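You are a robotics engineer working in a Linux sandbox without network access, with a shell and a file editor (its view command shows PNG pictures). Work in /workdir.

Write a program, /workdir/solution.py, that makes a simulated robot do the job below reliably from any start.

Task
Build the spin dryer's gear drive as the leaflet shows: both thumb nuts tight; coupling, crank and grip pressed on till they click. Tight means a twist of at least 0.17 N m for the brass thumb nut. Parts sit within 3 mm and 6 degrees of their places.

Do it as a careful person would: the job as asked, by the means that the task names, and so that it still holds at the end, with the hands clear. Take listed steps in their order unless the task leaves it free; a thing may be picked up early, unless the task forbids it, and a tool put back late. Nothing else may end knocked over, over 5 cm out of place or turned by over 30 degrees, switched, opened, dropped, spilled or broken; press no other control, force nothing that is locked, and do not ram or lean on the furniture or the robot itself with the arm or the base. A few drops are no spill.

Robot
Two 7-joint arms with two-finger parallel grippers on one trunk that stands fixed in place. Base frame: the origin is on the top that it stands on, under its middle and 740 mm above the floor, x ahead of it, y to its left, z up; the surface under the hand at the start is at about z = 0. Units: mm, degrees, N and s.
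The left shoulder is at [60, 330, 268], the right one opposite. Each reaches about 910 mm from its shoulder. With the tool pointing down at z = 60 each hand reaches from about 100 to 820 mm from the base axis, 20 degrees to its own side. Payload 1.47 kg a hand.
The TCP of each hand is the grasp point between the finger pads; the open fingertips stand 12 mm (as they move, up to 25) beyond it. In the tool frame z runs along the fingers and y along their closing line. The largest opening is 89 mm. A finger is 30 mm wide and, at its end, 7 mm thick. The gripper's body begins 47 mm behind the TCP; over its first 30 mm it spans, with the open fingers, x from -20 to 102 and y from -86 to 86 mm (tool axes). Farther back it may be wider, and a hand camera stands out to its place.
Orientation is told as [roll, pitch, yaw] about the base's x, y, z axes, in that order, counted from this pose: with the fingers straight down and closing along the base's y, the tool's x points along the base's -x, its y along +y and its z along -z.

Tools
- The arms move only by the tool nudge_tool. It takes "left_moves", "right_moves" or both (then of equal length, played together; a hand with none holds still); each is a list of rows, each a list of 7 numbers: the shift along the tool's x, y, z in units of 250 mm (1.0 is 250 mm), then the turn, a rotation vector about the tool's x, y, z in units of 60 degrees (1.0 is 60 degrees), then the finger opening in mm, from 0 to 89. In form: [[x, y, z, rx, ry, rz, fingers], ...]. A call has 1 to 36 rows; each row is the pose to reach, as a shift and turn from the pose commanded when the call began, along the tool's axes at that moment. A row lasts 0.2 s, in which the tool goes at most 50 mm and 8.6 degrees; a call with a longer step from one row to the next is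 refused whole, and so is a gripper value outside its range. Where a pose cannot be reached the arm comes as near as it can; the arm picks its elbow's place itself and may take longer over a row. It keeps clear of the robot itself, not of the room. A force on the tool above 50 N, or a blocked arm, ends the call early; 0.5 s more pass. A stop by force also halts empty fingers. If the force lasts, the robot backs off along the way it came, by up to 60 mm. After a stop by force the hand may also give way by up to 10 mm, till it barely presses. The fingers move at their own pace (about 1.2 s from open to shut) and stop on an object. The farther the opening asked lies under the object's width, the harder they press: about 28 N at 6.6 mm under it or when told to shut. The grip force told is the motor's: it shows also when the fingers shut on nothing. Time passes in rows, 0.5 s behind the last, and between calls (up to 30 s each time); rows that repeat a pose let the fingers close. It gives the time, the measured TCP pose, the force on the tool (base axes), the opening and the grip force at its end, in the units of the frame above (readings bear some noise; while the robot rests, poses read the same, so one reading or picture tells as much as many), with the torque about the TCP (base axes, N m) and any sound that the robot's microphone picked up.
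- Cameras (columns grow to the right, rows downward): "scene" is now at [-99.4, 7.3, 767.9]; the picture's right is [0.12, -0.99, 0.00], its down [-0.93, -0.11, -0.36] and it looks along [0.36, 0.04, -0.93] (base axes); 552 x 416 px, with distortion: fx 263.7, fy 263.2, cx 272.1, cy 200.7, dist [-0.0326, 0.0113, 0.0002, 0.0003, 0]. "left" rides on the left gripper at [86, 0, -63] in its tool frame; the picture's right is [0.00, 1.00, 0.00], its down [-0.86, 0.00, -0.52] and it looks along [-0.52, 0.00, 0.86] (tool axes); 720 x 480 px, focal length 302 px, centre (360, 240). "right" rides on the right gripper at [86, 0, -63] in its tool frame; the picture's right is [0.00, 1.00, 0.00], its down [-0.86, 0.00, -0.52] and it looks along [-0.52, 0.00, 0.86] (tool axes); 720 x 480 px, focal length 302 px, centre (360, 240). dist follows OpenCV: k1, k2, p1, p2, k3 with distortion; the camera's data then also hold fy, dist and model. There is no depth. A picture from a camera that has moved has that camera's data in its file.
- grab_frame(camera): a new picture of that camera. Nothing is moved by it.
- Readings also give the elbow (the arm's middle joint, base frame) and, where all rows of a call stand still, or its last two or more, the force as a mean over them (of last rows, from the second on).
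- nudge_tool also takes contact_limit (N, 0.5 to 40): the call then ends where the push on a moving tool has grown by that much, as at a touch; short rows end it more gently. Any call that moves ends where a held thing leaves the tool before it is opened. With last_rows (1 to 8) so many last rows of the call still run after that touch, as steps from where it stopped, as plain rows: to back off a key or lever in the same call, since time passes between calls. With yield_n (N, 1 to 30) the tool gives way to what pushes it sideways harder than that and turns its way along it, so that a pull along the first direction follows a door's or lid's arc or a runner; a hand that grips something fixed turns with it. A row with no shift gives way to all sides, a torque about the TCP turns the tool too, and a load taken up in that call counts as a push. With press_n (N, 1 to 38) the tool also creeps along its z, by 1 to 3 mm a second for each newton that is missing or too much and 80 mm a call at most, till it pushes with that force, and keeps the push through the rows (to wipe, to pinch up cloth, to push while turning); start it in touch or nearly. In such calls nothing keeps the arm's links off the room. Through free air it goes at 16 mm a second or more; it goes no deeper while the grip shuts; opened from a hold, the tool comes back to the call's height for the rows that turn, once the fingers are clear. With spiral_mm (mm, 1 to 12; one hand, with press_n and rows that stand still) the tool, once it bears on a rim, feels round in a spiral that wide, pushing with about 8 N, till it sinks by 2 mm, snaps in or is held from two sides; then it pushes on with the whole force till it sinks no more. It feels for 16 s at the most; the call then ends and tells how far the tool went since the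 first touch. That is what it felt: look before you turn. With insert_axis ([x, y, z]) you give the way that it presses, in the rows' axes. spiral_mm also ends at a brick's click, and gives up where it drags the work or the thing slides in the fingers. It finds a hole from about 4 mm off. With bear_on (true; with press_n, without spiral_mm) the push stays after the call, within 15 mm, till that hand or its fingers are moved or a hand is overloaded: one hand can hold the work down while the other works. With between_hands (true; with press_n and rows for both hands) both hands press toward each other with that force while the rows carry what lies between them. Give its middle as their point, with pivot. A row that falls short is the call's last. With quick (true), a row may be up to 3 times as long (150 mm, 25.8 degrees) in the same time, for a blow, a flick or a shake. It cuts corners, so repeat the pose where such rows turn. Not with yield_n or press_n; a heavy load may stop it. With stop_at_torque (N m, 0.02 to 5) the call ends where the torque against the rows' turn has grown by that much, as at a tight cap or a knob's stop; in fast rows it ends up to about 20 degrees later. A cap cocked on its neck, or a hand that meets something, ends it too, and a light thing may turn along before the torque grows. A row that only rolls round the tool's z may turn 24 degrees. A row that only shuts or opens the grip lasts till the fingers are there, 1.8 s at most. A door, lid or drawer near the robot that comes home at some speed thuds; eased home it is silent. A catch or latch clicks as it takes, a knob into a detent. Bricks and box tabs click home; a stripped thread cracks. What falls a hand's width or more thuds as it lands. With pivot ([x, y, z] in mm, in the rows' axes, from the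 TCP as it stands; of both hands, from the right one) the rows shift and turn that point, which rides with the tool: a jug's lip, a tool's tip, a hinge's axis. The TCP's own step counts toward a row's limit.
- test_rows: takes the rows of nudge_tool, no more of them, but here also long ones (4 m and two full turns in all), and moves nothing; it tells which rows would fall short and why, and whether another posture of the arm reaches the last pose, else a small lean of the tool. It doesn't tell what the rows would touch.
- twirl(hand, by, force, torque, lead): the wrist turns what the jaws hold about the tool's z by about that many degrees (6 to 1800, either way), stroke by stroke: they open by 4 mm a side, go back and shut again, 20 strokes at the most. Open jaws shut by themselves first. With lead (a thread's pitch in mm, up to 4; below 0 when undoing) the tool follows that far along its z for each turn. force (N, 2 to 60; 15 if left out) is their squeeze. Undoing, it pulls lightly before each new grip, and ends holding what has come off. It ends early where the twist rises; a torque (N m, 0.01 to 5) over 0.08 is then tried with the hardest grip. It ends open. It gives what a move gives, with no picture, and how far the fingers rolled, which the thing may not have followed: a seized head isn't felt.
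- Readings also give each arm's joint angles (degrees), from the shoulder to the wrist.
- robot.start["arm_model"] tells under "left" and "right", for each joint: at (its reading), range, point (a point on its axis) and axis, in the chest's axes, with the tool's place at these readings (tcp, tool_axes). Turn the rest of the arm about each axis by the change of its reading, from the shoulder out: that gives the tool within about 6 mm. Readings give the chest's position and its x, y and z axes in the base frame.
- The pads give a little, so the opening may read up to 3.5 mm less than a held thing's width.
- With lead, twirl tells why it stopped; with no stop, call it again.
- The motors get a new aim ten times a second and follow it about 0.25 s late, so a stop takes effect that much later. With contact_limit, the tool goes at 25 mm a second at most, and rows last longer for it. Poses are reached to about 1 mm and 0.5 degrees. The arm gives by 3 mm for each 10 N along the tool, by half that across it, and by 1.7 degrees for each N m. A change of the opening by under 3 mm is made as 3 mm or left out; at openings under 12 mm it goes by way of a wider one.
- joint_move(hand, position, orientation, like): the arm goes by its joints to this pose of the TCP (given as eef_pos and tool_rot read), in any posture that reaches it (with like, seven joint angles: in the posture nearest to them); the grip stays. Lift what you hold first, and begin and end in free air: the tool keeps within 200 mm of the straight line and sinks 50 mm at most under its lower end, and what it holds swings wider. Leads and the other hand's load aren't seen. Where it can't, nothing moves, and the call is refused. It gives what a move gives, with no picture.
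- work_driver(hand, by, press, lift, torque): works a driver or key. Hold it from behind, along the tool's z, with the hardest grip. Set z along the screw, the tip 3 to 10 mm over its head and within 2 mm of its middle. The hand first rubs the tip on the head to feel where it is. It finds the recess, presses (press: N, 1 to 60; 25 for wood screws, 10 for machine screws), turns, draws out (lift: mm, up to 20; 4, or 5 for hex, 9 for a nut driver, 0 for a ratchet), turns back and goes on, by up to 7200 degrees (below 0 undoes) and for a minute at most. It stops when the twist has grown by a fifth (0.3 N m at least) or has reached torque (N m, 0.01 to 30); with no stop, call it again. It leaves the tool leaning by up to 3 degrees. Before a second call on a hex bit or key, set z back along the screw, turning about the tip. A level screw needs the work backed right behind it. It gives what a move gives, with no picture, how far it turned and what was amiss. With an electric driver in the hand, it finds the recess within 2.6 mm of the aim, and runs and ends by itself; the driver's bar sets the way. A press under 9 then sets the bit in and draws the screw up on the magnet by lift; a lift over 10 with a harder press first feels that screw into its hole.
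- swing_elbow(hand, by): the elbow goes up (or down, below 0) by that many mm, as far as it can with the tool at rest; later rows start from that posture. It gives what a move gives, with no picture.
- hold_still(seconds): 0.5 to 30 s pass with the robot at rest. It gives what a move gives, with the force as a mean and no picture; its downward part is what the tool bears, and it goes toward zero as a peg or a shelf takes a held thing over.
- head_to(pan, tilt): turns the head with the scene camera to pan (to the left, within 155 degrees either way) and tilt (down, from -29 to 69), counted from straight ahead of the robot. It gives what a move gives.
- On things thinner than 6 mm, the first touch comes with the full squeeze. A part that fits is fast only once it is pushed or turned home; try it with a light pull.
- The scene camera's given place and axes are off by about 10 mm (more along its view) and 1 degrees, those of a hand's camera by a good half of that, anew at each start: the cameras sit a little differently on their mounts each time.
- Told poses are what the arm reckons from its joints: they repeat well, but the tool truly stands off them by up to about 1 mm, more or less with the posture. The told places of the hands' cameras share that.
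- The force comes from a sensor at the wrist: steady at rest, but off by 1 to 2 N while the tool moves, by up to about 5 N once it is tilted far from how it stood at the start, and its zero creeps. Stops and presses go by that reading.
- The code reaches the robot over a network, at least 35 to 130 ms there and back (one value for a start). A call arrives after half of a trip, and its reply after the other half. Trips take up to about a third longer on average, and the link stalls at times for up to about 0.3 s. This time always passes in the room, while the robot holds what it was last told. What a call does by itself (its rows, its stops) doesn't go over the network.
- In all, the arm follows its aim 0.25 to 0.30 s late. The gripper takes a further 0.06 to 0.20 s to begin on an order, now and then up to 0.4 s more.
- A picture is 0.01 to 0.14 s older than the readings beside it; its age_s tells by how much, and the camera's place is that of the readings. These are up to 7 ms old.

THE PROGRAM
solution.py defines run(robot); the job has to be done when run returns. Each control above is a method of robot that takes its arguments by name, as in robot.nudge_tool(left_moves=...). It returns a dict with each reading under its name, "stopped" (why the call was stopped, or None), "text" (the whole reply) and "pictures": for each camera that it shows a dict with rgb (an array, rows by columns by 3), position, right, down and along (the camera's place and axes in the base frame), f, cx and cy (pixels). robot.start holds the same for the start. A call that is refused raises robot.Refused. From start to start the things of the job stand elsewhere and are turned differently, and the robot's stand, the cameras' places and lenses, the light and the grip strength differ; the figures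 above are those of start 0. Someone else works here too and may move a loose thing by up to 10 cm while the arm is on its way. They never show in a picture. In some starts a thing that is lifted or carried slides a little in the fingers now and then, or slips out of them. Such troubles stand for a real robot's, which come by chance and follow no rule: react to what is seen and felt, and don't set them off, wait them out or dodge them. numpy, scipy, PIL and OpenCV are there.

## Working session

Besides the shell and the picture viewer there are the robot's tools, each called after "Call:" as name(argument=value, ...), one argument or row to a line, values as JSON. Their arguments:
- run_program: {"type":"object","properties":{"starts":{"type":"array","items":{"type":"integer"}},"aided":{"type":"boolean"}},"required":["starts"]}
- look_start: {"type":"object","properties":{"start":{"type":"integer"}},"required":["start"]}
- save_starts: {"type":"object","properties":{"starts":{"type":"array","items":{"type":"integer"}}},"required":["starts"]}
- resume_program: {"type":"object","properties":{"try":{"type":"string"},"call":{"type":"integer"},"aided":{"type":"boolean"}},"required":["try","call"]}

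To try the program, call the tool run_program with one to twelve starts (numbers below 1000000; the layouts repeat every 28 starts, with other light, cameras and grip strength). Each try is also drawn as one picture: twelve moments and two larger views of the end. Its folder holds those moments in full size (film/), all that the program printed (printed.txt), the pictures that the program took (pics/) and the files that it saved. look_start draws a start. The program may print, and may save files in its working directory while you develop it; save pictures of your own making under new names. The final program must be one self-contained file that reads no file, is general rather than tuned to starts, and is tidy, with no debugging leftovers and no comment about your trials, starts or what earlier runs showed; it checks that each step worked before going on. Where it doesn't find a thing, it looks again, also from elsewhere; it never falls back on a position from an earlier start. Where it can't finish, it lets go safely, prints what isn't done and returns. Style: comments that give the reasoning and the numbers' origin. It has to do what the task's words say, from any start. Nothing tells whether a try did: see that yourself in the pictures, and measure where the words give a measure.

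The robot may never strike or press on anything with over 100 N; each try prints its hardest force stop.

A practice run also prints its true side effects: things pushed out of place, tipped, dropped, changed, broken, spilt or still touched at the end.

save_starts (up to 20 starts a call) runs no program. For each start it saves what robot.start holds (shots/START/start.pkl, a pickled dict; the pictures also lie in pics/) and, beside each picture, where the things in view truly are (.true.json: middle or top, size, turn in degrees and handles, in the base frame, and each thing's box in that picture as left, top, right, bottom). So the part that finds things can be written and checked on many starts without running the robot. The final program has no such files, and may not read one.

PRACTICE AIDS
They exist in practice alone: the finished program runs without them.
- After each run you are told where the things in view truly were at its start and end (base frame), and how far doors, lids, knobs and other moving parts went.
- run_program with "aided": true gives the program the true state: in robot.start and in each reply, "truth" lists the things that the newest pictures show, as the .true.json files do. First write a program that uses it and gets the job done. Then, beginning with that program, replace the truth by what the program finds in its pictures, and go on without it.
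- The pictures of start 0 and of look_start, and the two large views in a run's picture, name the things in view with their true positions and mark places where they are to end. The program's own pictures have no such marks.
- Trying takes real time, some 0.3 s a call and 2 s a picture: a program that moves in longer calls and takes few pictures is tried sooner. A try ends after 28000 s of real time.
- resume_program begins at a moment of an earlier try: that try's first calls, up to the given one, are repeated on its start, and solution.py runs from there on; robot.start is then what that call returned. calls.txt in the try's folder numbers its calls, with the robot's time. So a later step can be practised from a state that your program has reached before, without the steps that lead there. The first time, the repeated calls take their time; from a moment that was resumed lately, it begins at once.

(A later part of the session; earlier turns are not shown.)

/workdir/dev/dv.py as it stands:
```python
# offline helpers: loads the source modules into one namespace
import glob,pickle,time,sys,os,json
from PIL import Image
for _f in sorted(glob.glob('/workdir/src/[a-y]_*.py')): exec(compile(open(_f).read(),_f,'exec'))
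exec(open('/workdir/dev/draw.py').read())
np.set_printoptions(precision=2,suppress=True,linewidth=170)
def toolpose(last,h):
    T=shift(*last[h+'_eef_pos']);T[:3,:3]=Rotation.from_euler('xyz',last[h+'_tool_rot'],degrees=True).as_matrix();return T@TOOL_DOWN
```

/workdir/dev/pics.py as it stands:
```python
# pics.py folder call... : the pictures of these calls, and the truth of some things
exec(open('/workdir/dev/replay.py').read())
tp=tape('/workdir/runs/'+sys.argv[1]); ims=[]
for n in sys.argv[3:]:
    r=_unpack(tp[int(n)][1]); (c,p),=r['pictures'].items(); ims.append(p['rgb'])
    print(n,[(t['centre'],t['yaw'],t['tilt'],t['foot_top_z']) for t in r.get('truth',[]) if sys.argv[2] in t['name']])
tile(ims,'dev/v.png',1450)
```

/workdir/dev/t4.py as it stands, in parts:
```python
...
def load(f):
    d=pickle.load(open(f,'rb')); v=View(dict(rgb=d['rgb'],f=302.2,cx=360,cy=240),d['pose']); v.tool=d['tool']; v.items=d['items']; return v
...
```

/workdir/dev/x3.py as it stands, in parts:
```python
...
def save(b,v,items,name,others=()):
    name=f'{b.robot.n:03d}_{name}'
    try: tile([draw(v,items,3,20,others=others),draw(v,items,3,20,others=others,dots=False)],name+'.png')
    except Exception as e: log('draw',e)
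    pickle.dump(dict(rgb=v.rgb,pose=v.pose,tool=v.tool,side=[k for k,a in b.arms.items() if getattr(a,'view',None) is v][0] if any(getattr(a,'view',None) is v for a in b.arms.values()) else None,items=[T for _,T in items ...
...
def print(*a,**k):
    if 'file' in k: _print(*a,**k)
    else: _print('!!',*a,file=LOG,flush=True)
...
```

```bash
cd /workdir && sed -n 40,222p runs/039_start129/log.txt | grep -v "grab_" | cut -c1-230
```

```text
TAKE coupling left [ 5.7 -0.  28.6] lean 25 rate 1.1 cpu 30
#38 nudge l1[0 0 0 0 0 0 28.7] | t89 15.6 -98 149.8 / -0.1 0.2 -126.1 F -0.1 -0.1 -0.2 Tz 0.01 w 28.7 0.0   
#39 joint hand=right | t92 432.6 -497.1 335.1 / -0.2 0 -151.5 F 0.1 0.1 -0.1 Tz 0.01 w 50.0 0.1 q -24 -14 0 114 0 80 -53  
#40 joint hand=right | t94 215.2 -715 340 / -0.1 0 157.1 F 0.1 -0.1 -0.2 Tz 0.0 w 50.0 0.1 q -64 -12 -3 112 -1 81 -44  
#41 joint hand=right | t96 -98.8 -721.8 345.1 / 0 0.2 105.4 F -0.1 -0.2 -0.3 Tz 0.0 w 50.0 0.1 q -108 -11 -4 109 -1 81 -37  
#42 joint hand=right | t98 -332.4 -505.2 350.4 / 0.2 0.2 54 F 0 -0.2 -0.2 Tz 0.0 w 50.0 0.1 q -149 -10 -7 107 -1 82 -29  
#43 joint hand=left | t100 227.5 -183.3 210.2 / 0.2 0 -162 F 0.1 0.1 0.1 Tz 0.0 w 28.7 0.0 q 73 14 -1 102 0 63 90  
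#44 joint hand=left | t102 216.6 -278.5 169.5 / -2.8 -11.3 -170.4 F -0.3 -0.1 0 Tz 0.0 w 28.7 0.0 q 71 38 1 72 11 74 78  
#45 joint hand=left | t103 187.3 -336.1 106.7 / 0.1 -25.1 178 F -0.3 0.2 -0.5 Tz 0.01 w 28.7 0.1 q 71 62 0 44 23 84 65  
  seen coupling [ 166.3 -334.9    0. ] y-7.2 t0.0 d [1.6 0.8] m0.69 TRUTH d[1.3 0.1 0. ] y-128.0 t0 z[0.0, 16.0]
#47 nudge l18[19.2 -0.6 77.2 0.1 0.1 0 28.7] contact_limit=8 | t108 172.1 -335.5 29.2 / 0.1 -25.1 178 F -0.3 -0.1 0.3 Tz 0.01 w 28.7 0.1   
  seen coupling [ 163.7 -334.9    0. ] y-7.6 t0.0 d [-2.6 -0. ] m0.47 TRUTH d[-1.3  0.1  0. ] y-128.0 t0 z[0.0, 16.0]
#49 nudge l3[-2.3 -0.3 1.7 0.1 0.1 0 28.7] contact_limit=8 | t109 170 -335.4 29.1 / -0.2 -24.8 177.7 F 0.7 0 2.4 Tz 0.0 w 28.7 0.4   
#50 nudge l1[0 0 0 0 0 0 0] | t110 169.6 -335.2 29.3 / -0.1 -24.7 177.7 F 0.2 -1.1 2.4 Tz -0.01 w 22.0 28.0   
#52 nudge l6[-2.6 0 -11.7 0 0 0 0] contact_limit=15 | t112 171.9 -335 40.1 / -0.2 -24.8 177.7 F -0.4 0 -0.4 Tz -0.01 w 22.0 28.0   
#53 nudge l7[-14.3 -0.1 -65 0 0 0 0] | t114 186.5 -335.7 104.9 / -0.2 -24.8 177.7 F -0.2 -0.1 -0.3 Tz -0.01 w 22.0 27.2   
  held [ 7.3 -0.  29. ] m0.38 TRUTH d[-18.4   0.1 -76. ] y-128.0 t0 z[76.0, 92.0]
SETDOWN coupling left
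#54 joint hand=left | t116 188.1 -309.6 116.4 / 0.5 -25.8 -161.8 F -0.5 0 -0.4 Tz 0.01 w 22.0 27.5 q 71 42 -1 77 30 64 75  
#55 joint hand=left | t118 197.5 -224.6 108.9 / -0.4 -24.9 -138.6 F -0.2 -0.1 -0.5 Tz 0.0 w 0.0 22.8 q 71 23 -1 111 36 43 85 STOP stopped (left hand): the held thing left the tool 
!! the left arm did not get there: stopped (left hand): the held thing left the tool; the commanded pose is now the measured one
!! the green coupling slipped out of the fingers
TAKE pinion right [ 0.   0.  39.5] lean 0 rate 15.4 cpu 33
#56 nudge r1[0 0 0 0 0 0 28.6] | t122 -333.1 -504.6 349.4 / 0.1 0.2 54 F 0 0 -0.1 Tz 0.01 w 28.7 0.0   
#57 joint hand=left | t126 421.4 -71.2 209.7 / 0 0 101.8 F -0.1 -0.5 -0.5 Tz 0.01 w 0.0 22.7 q 48 14 0 102 0 64 -30  
#58 joint hand=left | t127 496.9 12.9 210.2 / -0.1 -0.1 114.1 F -0.2 -0.2 -0.3 Tz 0.0 w 0.0 22.4 q 35 14 1 102 0 64 -30  
#59 joint hand=left | t128 644.8 69.4 210.2 / 0 0.1 125.9 F -0.3 -0.2 -0.2 Tz 0.01 w 0.0 22.2 q 24 36 0 70 0 74 -30  
#60 joint hand=right | t130 -72.3 -739.8 348.9 / 0.1 0 117 F 0 -0.1 -0.2 Tz 0.01 w 28.7 0.1 q -102 -9 -6 107 -1 82 -44  
#61 joint hand=right | t132 275.4 -702.1 349.2 / 0 0.2 -179.9 F -0.2 -0.3 -0.1 Tz 0.0 w 28.7 0.1 q -60 -10 0 107 0 82 -60  
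#62 joint hand=right | t134 480.2 -420.8 349.9 / 0.1 -0.2 -117.1 F 0.1 -0.4 -0.3 Tz 0.0 w 28.7 0.0 q -11 -9 -1 107 0 82 -75  
#63 joint hand=right | t137 408.2 -77.7 349.5 / 0.1 0.2 -54 F -0.2 -0.5 -0.3 Tz 0.0 w 28.7 0.0 q 35 -9 1 107 0 82 -90  
#64 joint hand=right | t138 359 -114.3 119.9 / -0.1 0.1 -3 F 0.4 0.1 0.2 Tz 0.01 w 28.7 0.0 q 38 -10 -2 147 0 43 -141  
  seen pinion [ 356.4 -116.1    0. ] y-12.5 t0.0 d [-2.2 -2. ] m0.70 TRUTH d[-0.6 -0.1  0. ] y17.0 t0 z[0.0, 56.0]
#66 nudge r19[2.4 -1.8 80.5 -0.1 -0.1 0 28.6] contact_limit=8 | t144 356.5 -115.9 39.1 / -0.1 0.1 -3 F 0.1 -0.1 -0.2 Tz 0.0 w 28.7 0.0   
  seen pinion [ 357. -116.    0.] y-11.2 t0.0 d [0.6 0.1] m0.59 TRUTH d[-0.  0.  0.] y17.0 t0 z[0.0, 56.0]
#68 nudge r3[-0.5 -0.1 -0.4 -0.1 -0.1 0 28.6] contact_limit=8 | t146 356.4 -116 39 / 0.4 -0.2 -3 F 0.1 0 -0.2 Tz 0.0 w 28.7 0.0   
#69 nudge r1[0 0 0 0 0 0 0] | t147 356.4 -116 39 / 0.4 -0.2 -3 F 0.2 0 -0.2 Tz 0.0 w 12.2 27.9   
#71 nudge r7[0 0 -12 0 0 0 0] contact_limit=15 | t149 356.7 -115.9 51.3 / 0.4 -0.2 -3 F -0.1 -0.4 -0.4 Tz -0.01 w 12.2 28.1   
#72 nudge r7[-0.1 0.2 -68.6 0 0 0 0] | t151 356.3 -116 120.1 / 0.4 -0.2 -3 F -0.1 -0.3 -0.1 Tz -0.01 w 12.2 27.5   
  held [-0.5 -0.  39.1] m0.46 TRUTH d[ -0.1   1.  -81. ] y17.0 t0 z[81.0, 137.0]
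MOUNT pinion spin 210 rate 11.6
#73 joint hand=right | t156 306.5 -332 132.7 / 0.1 -0.3 147.8 F -0.1 -0.3 0 Tz -0.01 w 0.0 22.4 q -1 -40 0 167 0 53 31 STOP stopped (right hand): the held thing left the tool 
!! the right arm did not get there: stopped (right hand): the held thing left the tool; the commanded pose is now the measured one
!! the red pinion slipped out of the fingers
CIRCLE [ 306. -332.  133.]
#74 joint hand=right | t157 350.1 -357 170.1 / 0 -0.1 149.8 F 0 -0.1 -0.2 Tz -0.01 w 0.0 23.0 q -5 -32 0 156 0 56 25  
#75 nudge r1[0 0 0 0 0 0 50] | t158 350.1 -357 170.2 / 0 -0.1 149.8 F 0.1 -0.1 -0.1 Tz 0.0 w 49.7 0.1   
#77 joint hand=right | t160 331.8 -288.7 170.3 / 0.2 -0.2 -119.8 F 0 -0.5 -0.1 Tz 0.0 w 49.7 0.0 q 9 -36 0 159 -1 58 -51  
#79 joint hand=right | t163 263.4 -306.7 169.6 / 0 0 -29.8 F 0.2 0.1 0.1 Tz 0.0 w 49.7 0.1 q 7 -57 0 169 0 68 -143  
#81 joint hand=right | t169 281.8 -375.6 170.2 / 0 -0.1 59.9 F -0.1 -0.1 -0.3 Tz 0.0 w 49.7 0.0 q -13 -50 1 166 1 64 107  
  FREE pinion 0.57 [ 311.8 -323.6    9.1] y-128.8 t0.3 on base [14.5 16.9  9.1] y-34.9 t0.3 TRUTH d[-0.1  0.4 -0.9] y170.0 t0 z[10.0, 66.0] 5s
TAKE pinion right [ 0.2 -0.9 37. ] lean 25 rate 16.1 cpu 49
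#83 nudge r1[0 0 0 0 0 0 28.6] | t183 281.8 -375.5 170.1 / 0 -0.1 60 F 0 -0.1 -0.2 Tz -0.01 w 28.7 0.1   
#84 joint hand=right | t184 303.7 -353.4 156.6 / 9.1 -9 107.8 F 0 -0.2 -0.3 Tz -0.02 w 28.7 0.1 q -10 -30 1 156 4 67 60  
#85 joint hand=right | t186 327 -330.4 124 / 0.4 -25.4 156.1 F 0.2 0 0.1 Tz -0.01 w 28.7 0.1 q -5 -10 -1 145 8 70 14  
  seen pinion [ 310.9 -323.3    9.1] y-129.6 t0.3 d [-0.9  0.4] m0.70 TRUTH d[-1.   0.8 -0.9] y170.0 t0 z[10.0, 66.0]
#87 nudge r19[16.8 -0.6 78.2 0.2 0.2 0 28.6] contact_limit=8 | t191 313.3 -322.5 50.4 / -0.1 -25.3 156.1 F 0.5 0.5 0.2 Tz -0.02 w 28.7 0.0  STOP row 18 (right hand): touch 
!! the right hand did not get there: stopped in row 18 (right hand): the force on the tool changed by as much as was asked; the commanded pose now lies on the row's line, as far along as the tool got
#88 nudge r7[-16.1 -0.1 -71.8 0 0 0 28.6] | t193 327.2 -329.4 122.8 / -0.1 -25.3 156.1 F 0.3 -0.2 0 Tz -0.02 w 28.7 0.2   
TAKE pinion right [ 0.   0.  39.5] lean 0 rate 6.5 cpu 55
#89 nudge r1[0 0 0 0 0 0 28.6] | t200 327.2 -329.4 122.7 / -0.1 -25.3 156.1 F 0.2 -0.2 0 Tz -0.04 w 28.7 0.1   
#90 joint hand=right | t204 310.7 -323.2 128.8 / -0.3 0.2 -24.8 F 0.2 -0.1 -0.2 Tz 0.0 w 28.7 0.0 q 3 -38 -2 167 -2 51 -152  
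  seen pinion [ 311.6 -324.     9.1] y-130.3 t0.3 d [ 0.7 -0.8] m0.62 TRUTH d[-0.3 -0.  -0.9] y170.0 t0 z[10.0, 66.0]
#92 nudge r19[-1.6 0.1 80.2 -0.1 0 -0.2 28.6] contact_limit=8 | t209 313.9 -323.9 49.7 / 0.1 0.1 -24.3 F 1.7 -0.1 3.6 Tz 0.03 w 28.7 0.0   
  seen pinion [ 312.7 -324.6    9.1] y-130.7 t0.3 d [ 1.1 -0.5] m0.51 TRUTH d[ 0.9 -0.5 -0.9] y170.0 t0 z[10.0, 66.0]
#94 nudge r3[0.6 -1 1.1 0.2 0.1 0.3 28.6] contact_limit=8 | t210 314 -324.2 49.5 / -0.2 0.3 -24.7 F 3.3 1.5 3.4 Tz 0.03 w 28.3 0.0   
#95 nudge r1[0 0 0 0 0 0 0] | t212 311.3 -324.6 47.4 / -0.2 0.3 -24.7 F 0.1 -0.1 -0.1 Tz -0.01 w 12.2 27.8   
#97 nudge r7[0 0 -12 0 0 0 0] contact_limit=15 | t214 311.2 -324.4 59 / -0.2 0.3 -24.7 F 0 -0.1 -0.2 Tz -0.01 w 12.2 27.9   
#98 nudge r7[0.2 -0.1 -69.8 0 0 0 0] | t216 311.5 -324.5 129.5 / -0.2 0.3 -24.7 F -0.1 -0.1 -0.1 Tz -0.01 w 12.2 27.8   
  held [-1.4  0.3 38.4] m0.23 TRUTH d[  0.4   1.  -83.9] y171.0 t0 z[93.0, 149.0]
MOUNT pinion spin 120 rate 11.3
#99 joint hand=right | t221 294.7 -348.3 130.4 / -0.3 0 132.3 F 0.2 0.1 -0.3 Tz -0.01 w 12.2 27.9 q -5 -44 1 170 1 54 42  
#100 nudge r11[-0.1 0.7 44 -0.2 0.1 0.1 0] contact_limit=6 | t224 293.9 -349 86.3 / 0.2 0.1 132.3 F 0.2 0 -0.1 Tz 0.01 w 12.2 27.6   
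  load [-1.4  0.3 38.1] [-0. -0.  0.] m0.27 TRUTH d[-0.4  1.  -1.7] y-32.0 t0 z[50.0, 106.0]
  base [ 296.8 -308.4    0.1] y-93.9 t0.0 m0.69 
#102 nudge r7[0.8 -0.9 9.1 0.3 0 0.1 0] contact_limit=6 | t226 294.7 -348.9 77.6 / 0.2 0.1 131.8 F 0.2 0 -0.1 Tz -0.01 w 12.2 27.6   
  insert to z 50.2
#103 nudge r18[-0.1 -0.1 30.4 0 0 0 0] contact_limit=4 | t228 295.1 -349.1 70.5 / 0.2 0.1 131.8 F -0.2 -0.1 -0.4 Tz -0.01 w 12.2 27.9  STOP row 6 (right hand): touch 
#104 nudge r3[0 0 0 0 0 0 0] press_n=8 spiral_mm=2 | t234 294.3 -348.6 48.5 / -0.1 0.7 131.7 F 0.1 -0.7 0.1 Tz -0.01 w 12.2 27.7  STOP row 3 (right hand): it sank and bears again, or is held from two sides the right tool went sinc
  gap -1.7 side [-0.4  0.3]
#105 nudge r1[0 0 0 0 0 0 20.2] | t235 294.3 -348.6 48.4 / -0.1 0.7 131.7 F 0.1 -0.2 -0.1 Tz 0.0 w 20.3 0.0   
#106 nudge r8[0.5 -0.1 -82 0 0 0 20.2] | t237 293.9 -348.3 130.3 / -0.1 0.7 131.8 F -0.2 -0.3 -0.1 Tz -0.01 w 20.3 0.0   
  base [ 297.  -308.3   -0. ] y-93.9 t0.0 m0.73 
  INSPECT pinion [-0.1  0.1  1.4] y122.2 t0.0 m0.63 TRUTH d[ 0.4 -0.   1.4] y-32.0 t0 z[12.0, 68.0]
TAKE white right [-0.6 -1.  50.4] lean 25 rate 24.7 cpu 59
#108 nudge r1[0 0 0 0 0 0 28.4] | t241 293.8 -348.3 130.1 / -0.1 0.7 131.8 F -0.2 -0.3 -0.3 Tz 0.0 w 28.3 0.1   
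#109 joint hand=right | t242 267.1 -227 130.7 / 4.7 -11.4 -176.3 F 0.1 -0.1 -0.1 Tz -0.01 w 28.3 0.1 q 25 -30 1 160 1 63 22  
#110 joint hand=right | t243 187 -136.2 128.6 / 0.3 -24.9 -123.5 F 0.1 0.3 0.1 Tz 0.0 w 28.3 0.2 q 55 -17 2 150 0 72 0  
  seen white [ 176.6 -149.6    0. ] y-3.7 t0.0 d [-1.8  0.4] m0.66 TRUTH d[-0.4  1.4  0. ] y-144.0 t0 z[0.0, 32.0]
#112 nudge r19[16.6 -1.7 78.5 0.3 -0.1 0 28.4] contact_limit=8 | t248 176.7 -149 52.9 / -0.3 -24.9 -123.5 F -0.1 0 1 Tz -0.01 w 28.3 0.1  STOP row 19 (right hand): touch 
!! the right hand did not get there: stopped in row 19 (right hand): the force on the tool changed by as much as was asked; the commanded pose now lies on the row's line, as far along as the tool got
#113 nudge r8[-16.3 -0.2 -73.9 0 0 0 28.4] | t250 185.8 -135.8 127 / -0.3 -24.9 -123.5 F -0.3 0.1 -0.6 Tz 0.01 w 28.3 0.0   
TAKE white right [ 0.3 -1.1 50.4] lean 25 rate 21.6 cpu 62
#114 nudge r1[0 0 0 0 0 0 28.4] | t253 185.7 -135.8 126.9 / -0.3 -24.9 -123.5 F -0.3 0.1 -0.6 Tz 0.02 w 28.3 0.1   
#115 joint hand=right | t254 173.7 -133.9 128.5 / 0 -24.9 -78.3 F 0.2 -0.1 0 Tz -0.01 w 28.3 0.1 q 70 -22 2 155 -12 69 -24  
  seen white [ 175.5 -150.1    0. ] y-3.9 t0.0 d [-1.1 -0.5] m0.70 TRUTH d[-0.5  0.9  0. ] y-144.0 t0 z[0.0, 32.0]
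#117 nudge r19[17.2 -1.5 78.2 0.2 -0.1 0.3 28.4] contact_limit=8 | t259 175.6 -150.9 50.8 / 0 -25.1 -79.2 F -0.1 -0.2 0 Tz 0.01 w 28.3 0.1   
  seen white [ 175.4 -150.1    0. ] y-3.8 t0.0 d [-0.1  0. ] m0.59 TRUTH d[-0.6  0.9  0. ] y-144.0 t0 z[0.0, 32.0]
#119 nudge r3[-0.1 0 0.5 -0.2 0.1 -0.5 28.4] contact_limit=8 | t261 175.1 -151.4 49.6 / 0 -25.1 -78.7 F 0 0.2 0.2 Tz 0.01 w 28.3 0.0   
#120 nudge r1[0 0 0 0 0 0 0] | t262 175.1 -151.4 49.6 / 0 -25.1 -78.7 F -0.1 0.2 0.2 Tz 0.01 w 11.9 28.0   
#122 nudge r6[-2.6 0 -11.7 0 0 0 0] contact_limit=15 | t264 174.8 -148.4 61.4 / 0 -25.1 -78.7 F 0.2 -0.2 -0.8 Tz 0.0 w 11.9 27.4   
#123 nudge r7[-14.6 0 -65.5 0 0 0 0] | t266 172.1 -134.6 127.4 / 0 -25.1 -78.6 F 0.3 0 -0.5 Tz -0.02 w 11.9 28.3   
  held [22.1  0.1 44. ] m0.61 TRUTH d[  2.9 -15.3 -78. ] y-144.0 t0 z[78.0, 110.0]
SETDOWN white right
#124 joint hand=right | t269 373.7 -51.8 127.1 / -0.3 -25.1 -147 F 0 0.1 -0.5 Tz -0.01 w 11.9 27.8 q 39 17 1 111 3 77 6  
#125 nudge r15[8.8 -0.3 59.8 -0.1 0.1 0.2 0] contact_limit=6 | t273 358.7 -60.9 69.2 / 0.2 -24.9 -147.6 F -0.1 0.1 -0.3 Tz 0.02 w 11.9 27.2   
  load [22.1  0.1 44. ] [ 0. -0. -0.] m0.59 TRUTH d[ 0.8  0.9 -0.1] y147.0 t0 z[20.0, 52.0]
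#127 nudge r6[6 -0.1 12.6 0.1 -0.1 -0.3 0] contact_limit=6 | t275 358.8 -60.4 55.7 / -0.3 -25.1 -146.9 F -0.1 0.2 -0.4 Tz 0.01 w 11.9 28.6   
#128 nudge r12[6 0.3 13.2 -0.1 0.1 0.3 0] contact_limit=3 | t277 359.2 -60 49.6 / -0.2 -25.1 -147 F 0.1 0 0.2 Tz 0.0 w 11.9 27.8  STOP row 7 (right hand): touch 
#129 nudge r1[0 0 0 0 0 0 27.9] | t278 359 -60.9 49.4 / -0.2 -25.1 -147 F 0.1 0.4 -0.1 Tz 0.01 w 28.0 0.0   
#130 nudge r8[-16.9 -0.1 -75.8 0 0 0 27.9] | t280 372.4 -51.2 125.4 / -0.2 -25.1 -147 F 0.2 0.1 -0.3 Tz -0.01 w 28.0 0.1   
TAKE white right [ 0.   0.  47.2] lean 0 rate 17.9 cpu 65
#131 nudge r1[0 0 0 0 0 0 28.4] | t282 372.4 -51.2 125.3 / -0.2 -25.1 -147 F 0.1 0.1 -0.4 Tz 0.0 w 28.0 0.0   
#132 joint hand=right | t285 360 -59.9 126.6 / 0 -0.1 -72.2 F 0.2 0.1 0 Tz -0.01 w 28.0 0.1 q 35 -4 7 139 0 44 -66  
  seen white [358.4 -59.6   0. ] y-72.1 t0.0 d [-1.6  0.4] m0.68 TRUTH d[-0.6  1.4  0. ] y147.0 t0 z[0.0, 32.0]
#134 nudge r18[0.9 -1.5 79.4 0 0.1 -0.2 28.4] contact_limit=8 | t289 359.8 -59 54.4 / 0 -0.2 -72.1 F 0.4 -0.2 1 Tz 0.01 w 28.0 0.0  STOP row 17 (right hand): touch 
!! the right hand did not get there: stopped in row 17 (right hand): the force on the tool changed by as much as was asked; the commanded pose now lies on the row's line, as far along as the tool got
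#135 nudge r7[-0.1 0 -72.2 0 0 0 28.4] | t291 359 -59.3 126.5 / 0 -0.1 -72.1 F 0.1 0 -0.1 Tz 0.0 w 28.0 0.0   
TAKE white right [ 0.   0.  47.2] lean 0 rate 17.8 cpu 67
#136 nudge r1[0 0 0 0 0 0 28.4] | t294 359 -59.4 126.4 / 0 -0.1 -72.1 F 0.2 -0.1 -0.1 Tz 0.0 w 28.0 0.1   
#137 joint hand=right | t295 358.6 -59.7 127.3 / 0.1 -0.1 -27 F -0.3 0 -0.1 Tz 0.0 w 28.0 0.1 q 36 -4 6 140 0 44 -111  
  seen white [358.9 -59.6   0. ] y-72.4 t0.0 d [0.5 0. ] m0.64 TRUTH d[-1.1  0.4  0. ] y147.0 t0 z[0.0, 32.0]
#139 nudge r19[-0.1 0.1 80.1 0.1 0.1 0.1 28.4] contact_limit=8 | t300 359.4 -58 54.3 / 0 -0.1 -27.1 F 0.4 -0.2 1 Tz 0.0 w 28.0 0.1  STOP row 18 (right hand): touch 
!! the right hand did not get there: stopped in row 18 (right hand): the force on the tool changed by as much as was asked; the commanded pose now lies on the row's line, as far along as the tool got
#140 nudge r7[-0.1 0 -73 0 0 0 28.4] | t302 358.9 -58.3 127.9 / 0.1 -0.1 -27.1 F 0.1 0.1 -0.1 Tz 0.0 w 28.0 0.0   
TAKE white right [ 0.   0.  47.2] lean 0 rate 17.9 cpu 70
#141 nudge r1[0 0 0 0 0 0 28.4] | t304 358.8 -58.3 127.7 / 0.1 -0.1 -27.1 F 0.2 0.1 -0.2 Tz -0.01 w 28.0 0.1   
#142 joint hand=right | t310 359.1 -59.7 126.9 / 0.1 0.1 92.6 F 0 -0.2 -0.3 Tz 0.0 w 28.0 0.2 q 36 -4 6 139 1 45 129  
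  seen white [360.5 -59.8   0. ] y-72.4 t0.0 d [ 1.6 -0.2] m0.67 TRUTH d[-0.5  0.2  0. ] y147.0 t0 z[0.0, 32.0]
#144 nudge r18[0 -1.6 79.7 0.1 -0.1 0 28.4] contact_limit=8 | t314 361.6 -58.3 54.1 / 0 -0.1 92.6 F 0.1 0.1 0.4 Tz -0.01 w 28.0 0.5  STOP row 17 (right hand): touch 
!! the right hand did not get there: stopped in row 17 (right hand): the force on the tool changed by as much as was asked; the commanded pose now lies on the row's line, as far along as the tool got
#145 nudge r7[-0.1 0 -72.8 0 0 0 28.4] | t316 361 -58.2 126.9 / -0.1 -0.2 92.6 F -0.1 -0.2 -0.6 Tz 0.0 w 28.0 0.0   
TAKE white right [ 0.   0.  47.2] lean 0 rate 17.9 cpu 71
#146 nudge r1[0 0 0 0 0 0 28.4] | t319 361 -58.2 126.8 / -0.1 -0.2 92.6 F 0 -0.2 -0.5 Tz 0.0 w 28.0 0.2   
#147 joint hand=right | t321 360.4 -59.3 127.4 / -0.1 -0.2 152.5 F -0.2 -0.4 -0.1 Tz -0.01 w 28.0 0.0 q 36 -4 6 139 1 44 69  
  seen white [362.6 -58.5   0. ] y-71.8 t0.0 d [2.  1.2] m0.68 TRUTH d[0.6 0.5 0. ] y148.0 t0 z[0.0, 32.0]
#149 nudge r19[1.8 -1.5 80.2 -0.1 0.2 -0.1 28.4] contact_limit=8 | t325 364.1 -58.3 53.8 / 0.1 0.3 152.4 F 0.3 -0.1 1.1 Tz 0.0 w 28.0 0.2  STOP row 18 (right hand): touch 
!! the right hand did not get there: stopped in row 18 (right hand): the force on the tool changed by as much as was asked; the commanded pose now lies on the row's line, as far along as the tool got
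#150 nudge r7[0.2 0.1 -73.6 0 0 0 28.4] | t328 363.6 -58.7 127.9 / 0 0.3 152.4 F 0.2 -0.1 -0.2 Tz -0.01 w 28.0 0.2   
TAKE white right [ 0.   0.  47.2] lean 0 rate 18.0 cpu 73
#151 nudge r1[0 0 0 0 0 0 28.4] | t330 363.5 -58.7 127.7 / 0 0.3 152.4 F 0.2 -0.1 -0.3 Tz -0.01 w 28.0 0.2   
#152 joint hand=right | t332 362.3 -58.7 127.3 / 0.2 0.1 -146.8 F 0 -0.2 -0.2 Tz 0.0 w 28.0 0.0 q 37 -4 5 139 0 44 9  
  seen white [362.2 -57.5   0. ] y-71.9 t0.0 d [-0.4  1. ] m0.69 TRUTH d[0.2 1.5 0. ] y147.0 t0 z[0.0, 32.0]
#154 nudge r19[0.4 -1.4 80.1 0.2 -0.1 0 28.4] contact_limit=8 | t337 362.1 -57.4 47 / -0.3 -0.1 -147 F 0.1 -0.2 0.2 Tz 0.0 w 28.0 0.0   
  seen white [360.9 -57.7   0. ] y-73.4 t0.0 d [-1.3 -0.2] m0.60 TRUTH d[-0.1  1.3  0. ] y146.0 t0 z[0.0, 32.0]
#156 nudge r3[-1.2 -0.4 -0.2 -0.3 0.1 -0.2 28.4] contact_limit=8 | t338 361 -57.7 47.2 / 0.2 0.1 -146.4 F 0.2 -0.1 0.2 Tz 0.0 w 28.0 0.1   
#157 nudge r1[0 0 0 0 0 0 0] | t340 361 -57.7 47.2 / 0.2 0.1 -146.4 F -0.1 0 0.2 Tz 0.0 w 11.9 27.5   
#159 nudge r7[0 0 -12 0 0 0 0] contact_limit=15 | t342 360.9 -57.2 59.8 / 0.2 0.1 -146.4 F -0.1 0.1 -0.4 Tz 0.0 w 11.9 28.4   
#160 nudge r7[0.1 0.1 -67.5 0 0 0 0] | t344 361.3 -57 126.9 / 0.2 0.1 -146.4 F 0 -0.1 -0.4 Tz 0.0 w 0.0 20.2  STOP row 7 (right hand): the held thing left the tool 
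!! the white double gear slipped out of the fingers
CIRCLE [361. -57. 127.]
#161 joint hand=right | t345 411.7 -57.1 170.4 / 0.1 0.1 179.6 F 0.1 -0.1 -0.2 Tz -0.01 w 0.0 22.1 q 33 -1 5 128 0 53 38  
#162 nudge r1[0 0 0 0 0 0 50] | t346 411.3 -56.9 170.2 / 0.1 0.1 179.9 F -0.1 -0.2 -0.1 Tz 0.0 w 50.0 0.1   
#164 joint hand=right | t349 361.7 -7 169.8 / 0.3 0.1 -89.9 F 0.3 -0.3 -0.1 Tz 0.0 w 50.0 0.1 q 37 -1 10 129 0 52 -43  
```

```bash
cd /workdir && cat dev/replay.py | head -30; cat > /tmp/q1.py <<'EOF'
import pickle,sys,numpy as np
def tape(folder):
    out=[]
    with open(folder+'/tape.pkl','rb') as f:
        while True:
            try: out.append(pickle.load(f))
            except EOFError: return out
tp=tape('/workdir/runs/039_start129')
for n in [85,87,88,110,112,113,115,117,132,134,135,137,139,140,142,144,147,149,152,154,156]:
    r=tp[n][1]; print(n,tp[n][0],r['time_s'],r['right_eef_pos'],r['right_joint angles'],r['right_force'],r['right_wrist_torque'],r['right_elbow'])
print(tp[134][1]['text'])
print([t for t in tp[133][1]['truth'] if 'white' in t['name']])
EOF
python /tmp/q1.py; python dev/pics.py 039_start129 white 133 138 155
```

```text
# offline: rebuild the room from a try's pictures (first n calls) 
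exec(open('/workdir/dev/dv.py').read())
os.chdir('/tmp'); exec(open('/workdir/dev/x_common.py').read()); os.chdir('/workdir')
def rebuild(folder,n=10**9):
    tp=tape('/workdir/runs/'+folder)[:n]
    class R:
        class Refused(Exception): pass
        start=_unpack(tp[0][1])
    b=Fitter(R); b.scan_scene(R.start['pictures']['scene'])
    for s,a in b.arms.items(): b.room.learn(b.study(a,R.start['pictures'][s]))
    for name,r in tp[1:]:
        r=_unpack(r)
        if isinstance(r,str): continue
        if name=='grab_frame':
            (c,p),=r['pictures'].items()
            if c=='scene': b.scan_scene(p)
            else: b.room.learn(b.study(b.arms[c],p))
        else:
            for a in b.arms.values(): a.read(r)
    b.chart(); return b
def roommap(b,out='dev/v.png'):
    H=np.max([z*(plan<0) for z,plan in b.room.slabs],axis=0)
    im=cv2.applyColorMap(np.uint8(H*0.9),cv2.COLORMAP_JET)[...,::-1].copy(); im[b.room.inside(b.room.walls,b.room.cells)<0]//=2
    for body,T in b.things()+STAND:
        P=carry(T,body.points); P=P[P[:,2]<330]; im[b.room.index(P)]=255
    Image.fromarray(cv2.resize(im[::-1,::-1],None,fx=2,fy=2,interpolation=0)).save(out)
85 joint_move 186.3 [327.0, -330.4, 124.0] [-5.4, -10.0, -0.6, 144.9, 7.6, 69.7, 13.7] [0.2, 0.0, 0.1] [-0.01, 0.0, -0.01] [61.0, -331.2, 566.1]
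87 nudge_tool 190.9 [313.3, -322.5, 50.4] [-4.6, -1.8, 0.0, 151.6, 10.1, 54.6, 11.7] [0.5, 0.5, 0.2] [0.01, 0.02, -0.02] [103.0, -333.0, 563.1]
88 nudge_tool 192.9 [327.2, -329.4, 122.8] [-5.3, -10.0, -0.7, 145.2, 8.0, 69.2, 13.4] [0.3, -0.2, 0.0] [0.03, 0.03, -0.02] [60.9, -331.0, 566.0]
110 joint_move 243.4 [187.0, -136.2, 128.6] [54.9, -17.0, 2.0, 150.4, 0.4, 71.5, -0.1] [0.1, 0.3, 0.1] [-0.03, 0.02, 0.0] [38.0, -358.1, 564.0]
112 nudge_tool 248.3 [176.7, -149.0, 52.9] [54.3, -8.1, 2.6, 157.8, 0.9, 55.2, -0.3] [-0.1, 0.0, 1.0] [-0.01, 0.01, -0.01] [63.8, -319.9, 566.2]
113 nudge_tool 250.5 [185.8, -135.8, 127.0] [53.7, -16.9, 2.9, 150.6, 1.2, 71.2, -0.7] [-0.3, 0.1, -0.6] [-0.03, -0.02, 0.01] [37.1, -356.8, 563.9]
115 joint_move 254.4 [173.7, -133.9, 128.5] [69.5, -21.9, 2.1, 155.1, -12.3, 69.1, -23.7] [0.2, -0.1, 0.0] [0.02, 0.04, -0.01] [36.9, -386.0, 558.7]
117 nudge_tool 259.3 [175.6, -150.9, 50.8] [66.7, -11.2, 2.0, 162.0, -16.2, 51.9, -19.7] [-0.1, -0.2, 0.0] [0.05, 0.01, 0.01] [56.0, -334.0, 566.1]
132 joint_move 284.7 [360.0, -59.9, 126.6] [35.2, -3.9, 6.8, 139.4, 0.5, 44.5, -66.2] [0.2, 0.1, 0.0] [-0.01, 0.04, -0.01] [82.9, -305.8, 564.1]
134 nudge_tool 289.2 [359.8, -59.0, 54.4] [34.9, 6.3, 7.1, 142.4, -1.7, 31.5, -64.4] [0.4, -0.2, 1.0] [-0.01, 0.07, 0.01] [124.9, -276.9, 554.1]
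135 nudge_tool 291.2 [359.0, -59.3, 126.5] [34.5, -3.9, 7.6, 139.5, 0.6, 44.4, -66.1] [0.1, 0.0, -0.1] [0.0, 0.02, 0.0] [82.0, -306.0, 563.7]
137 joint_move 295.2 [358.6, -59.7, 127.3] [35.9, -4.2, 6.2, 139.7, 0.5, 44.4, -111.3] [-0.3, 0.0, -0.1] [0.0, -0.04, 0.0] [81.1, -307.1, 564.0]
139 nudge_tool 299.9 [359.4, -58.0, 54.3] [35.5, 6.3, 6.6, 142.5, -1.6, 31.2, -109.5] [0.4, -0.2, 1.0] [0.04, 0.06, 0.0] [124.9, -275.9, 554.0]
140 nudge_tool 301.9 [358.9, -58.3, 127.9] [35.1, -4.1, 7.2, 139.5, 0.6, 44.4, -111.1] [0.1, 0.1, -0.1] [-0.01, 0.02, 0.0] [81.9, -306.9, 564.1]
142 joint_move 310.0 [359.1, -59.7, 126.9] [35.6, -3.9, 6.5, 139.3, 0.6, 44.7, 129.1] [0.0, -0.2, -0.3] [0.03, 0.01, 0.0] [83.1, -305.9, 563.9]
144 nudge_tool 314.5 [361.6, -58.3, 54.1] [35.2, 6.5, 6.6, 142.2, -1.3, 31.2, 130.3] [0.1, 0.1, 0.4] [0.01, 0.06, -0.01] [126.1, -276.2, 553.0]
147 joint_move 320.7 [360.4, -59.3, 127.4] [36.2, -3.8, 5.7, 139.3, 0.8, 44.5, 68.8] [-0.2, -0.4, -0.1] [0.07, -0.02, -0.01] [83.2, -307.0, 563.9]
149 nudge_tool 325.4 [364.1, -58.3, 53.8] [35.9, 6.9, 5.8, 141.7, -1.9, 31.5, 70.9] [0.3, -0.1, 1.1] [-0.01, 0.02, 0.0] [126.9, -275.0, 553.1]
152 joint_move 331.7 [362.3, -58.7, 127.3] [36.8, -3.5, 5.1, 138.9, 0.2, 44.5, 8.6] [0.0, -0.2, -0.2] [0.04, 0.0, 0.0] [84.0, -306.0, 564.0]
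154 nudge_tool 336.6 [362.1, -57.4, 47.0] [36.5, 7.9, 5.3, 142.0, -0.9, 30.3, 9.5] [0.1, -0.2, 0.2] [0.03, 0.01, 0.0] [130.8, -271.0, 550.9]
156 nudge_tool 338.2 [361.0, -57.7, 47.2] [36.8, 7.6, 5.3, 142.3, -1.8, 30.0, 10.0] [0.2, -0.1, 0.2] [0.03, 0.02, 0.0] [130.1, -272.0, 550.9]
time_s: 289.2
left_eef_pos: [644.9, 69.4, 209.5]
left_tool_rot: [0.0, 0.1, 126.0]
left_force: [0.1, -0.2, 0.1]
left_wrist_torque: [0.04, 0.03, 0.02]
left_grip_width: 0.0
left_grip_force: 22.2
left_joint angles: [23.8, 35.7, 0.2, 70.2, -0.1, 74.1, -30.0]
left_elbow: [255.0, 244.0, 475.1]
right_eef_pos: [359.8, -59.0, 54.4]
right_tool_rot: [0.0, -0.2, -72.1]
right_force: [0.4, -0.2, 1.0]
right_wrist_torque: [-0.01, 0.07, 0.01]
right_grip_width: 28.0
right_grip_force: 0.0
right_joint angles: [34.9, 6.3, 7.1, 142.4, -1.7, 31.5, -64.4]
right_elbow: [124.9, -276.9, 554.1]
right joints allow a turn about the tool's z of: [240.0, -110.0]
chest position: [-0.0, 0.1, 267.8]
chest axes: [[1.0, 0.0, 0.0], [0.0, 1.0, 0.0], [0.0, 0.0, 1.0]]
head pan, tilt: [-34.0, 59.9]
stopped in row 17 (right hand): the force on the tool changed by as much as was asked; the commanded pose now lies on the row's line, as far along as the tool got
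[{'name': 'white double gear', 'centre': [359.0, -61.0, 16.0], 'size': [51.0, 51.0, 32.0], 'yaw': 147.0, 'tilt': 0, 'foot_top_z': [0.0, 32.0]}]
133 [([359.0, -61.0, 16.0], 147.0, 0, [0.0, 32.0])]
138 [([360.0, -60.0, 16.0], 147.0, 0, [0.0, 32.0])]
155 [([361.0, -59.0, 16.0], 146.0, 0, [0.0, 32.0])]
```

View /workdir/dev/v.png

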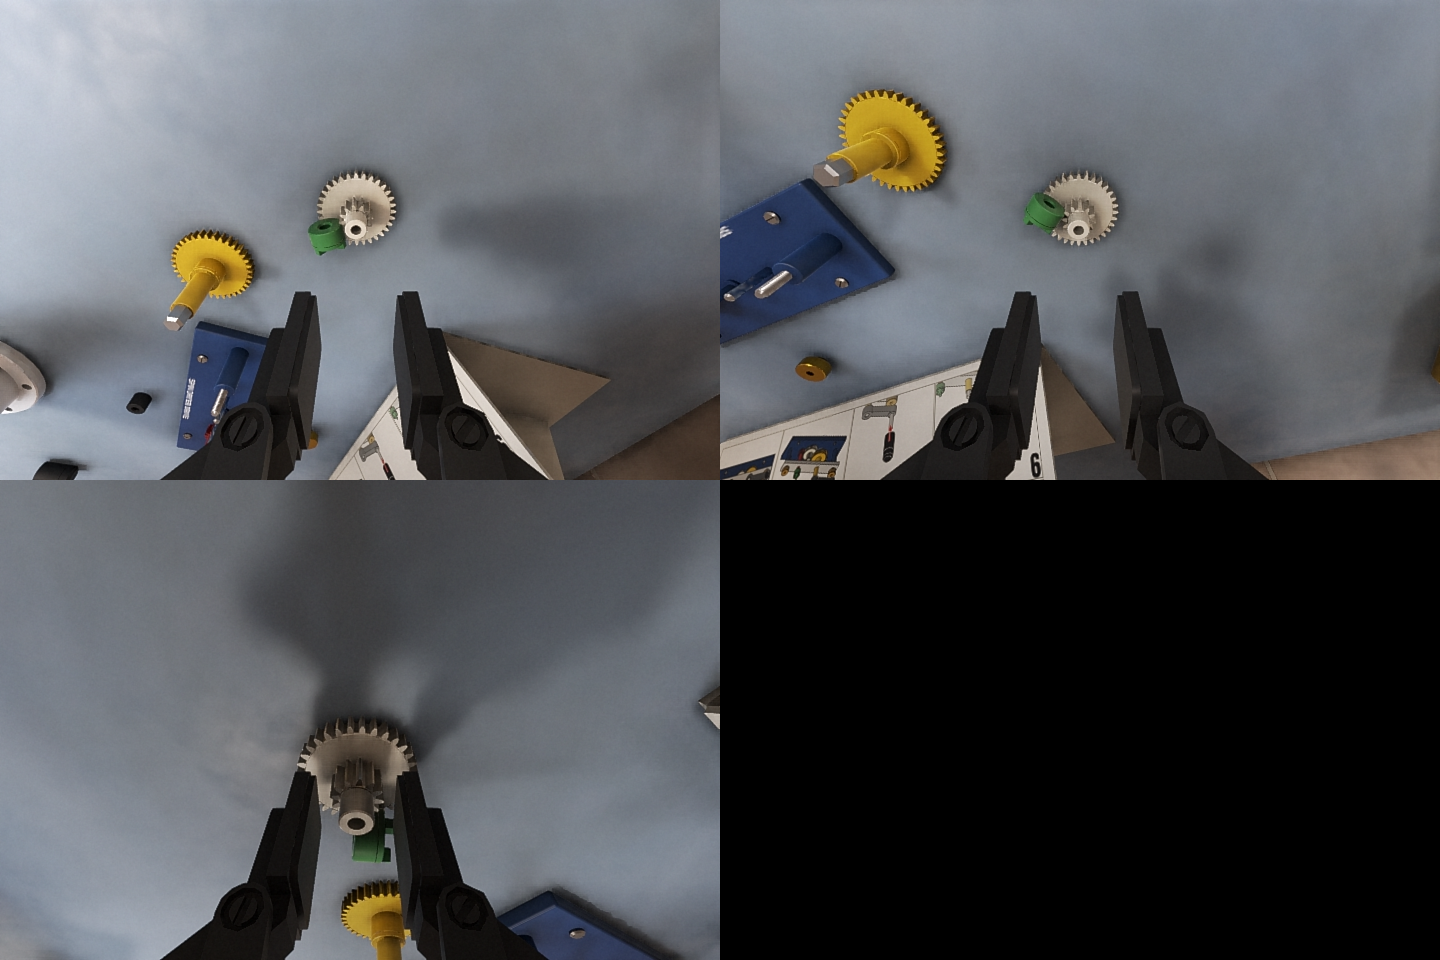

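```bash
cd /workdir && cat > dev/mp.py <<'EOF'
# montage of a try's own pictures: mp.py folder number...
import sys,glob,json,numpy as np,cv2
from PIL import Image
f=glob.glob('/workdir/runs/'+sys.argv[1]+'*')[0]; ims=[]
for n in sys.argv[2:]:
    p=sorted(glob.glob(f'{f}/pics/{int(n):03d}_*.png'))[0]; im=np.array(Image.open(p).convert('RGB'))
    im=cv2.resize(im,(360,240),interpolation=cv2.INTER_AREA) if len(sys.argv)>8 else cv2.resize(im,(720,480))
    j=json.load(open(p[:-4]+'.json')); pos=np.round(j.get('position',[0])).astype(int)
    cv2.putText(im,p.split('/')[-1][:-4]+str(pos),(3,14),0,.45,(255,255,0),1); ims.append(im)
c=4 if len(sys.argv)>8 else 2
while len(ims)%c: ims.append(0*ims[0])
Image.fromarray(np.vstack([np.hstack(ims[k:k+c]) for k in range(0,len(ims),c)])).save('/workdir/dev/v.png')
EOF
ls runs/038_start123/pics | grep png | awk -F_ '$1>300' | sed 's/_left.png/l/;s/_right.png/r/' | tr '\n' ' '; python dev/mp.py 038_start123 520 567 583 588 609 656 683 692 696 704 709 713 720 723 728 734 737
```

```text
302r 304r 306r 310l 313r 315r 317r 320r 322r 329r 332r 334r 336r 339l 346r 348r 350r 352r 357l 361l 366r 370r 380r 384r 393r 400l 402l 407r 409r 411r 413r 415r 419r 421r 423r 425r 427r 431r 436l 438l 442l 445r 449r 451r 453r 458l 462r 465r 467r 468l 471r 473r 478r 481r 483r 485r 489l 499r 506r 510r 520r 526l 529l 534r 536r 538r 540r 548l 552r 554r 556r 557l 559r 561r 567r 573l 577l 579l 583r 588r 595r 600r 609r 616l 624l 626l 632r 636r 643r 647r 656r 663l 665l 670r 672r 674r 676r 678r 680r 683r 685r 687r 689r 692r 696r 704r 709r 713r 720r 723r 728r 734r 737r 
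```

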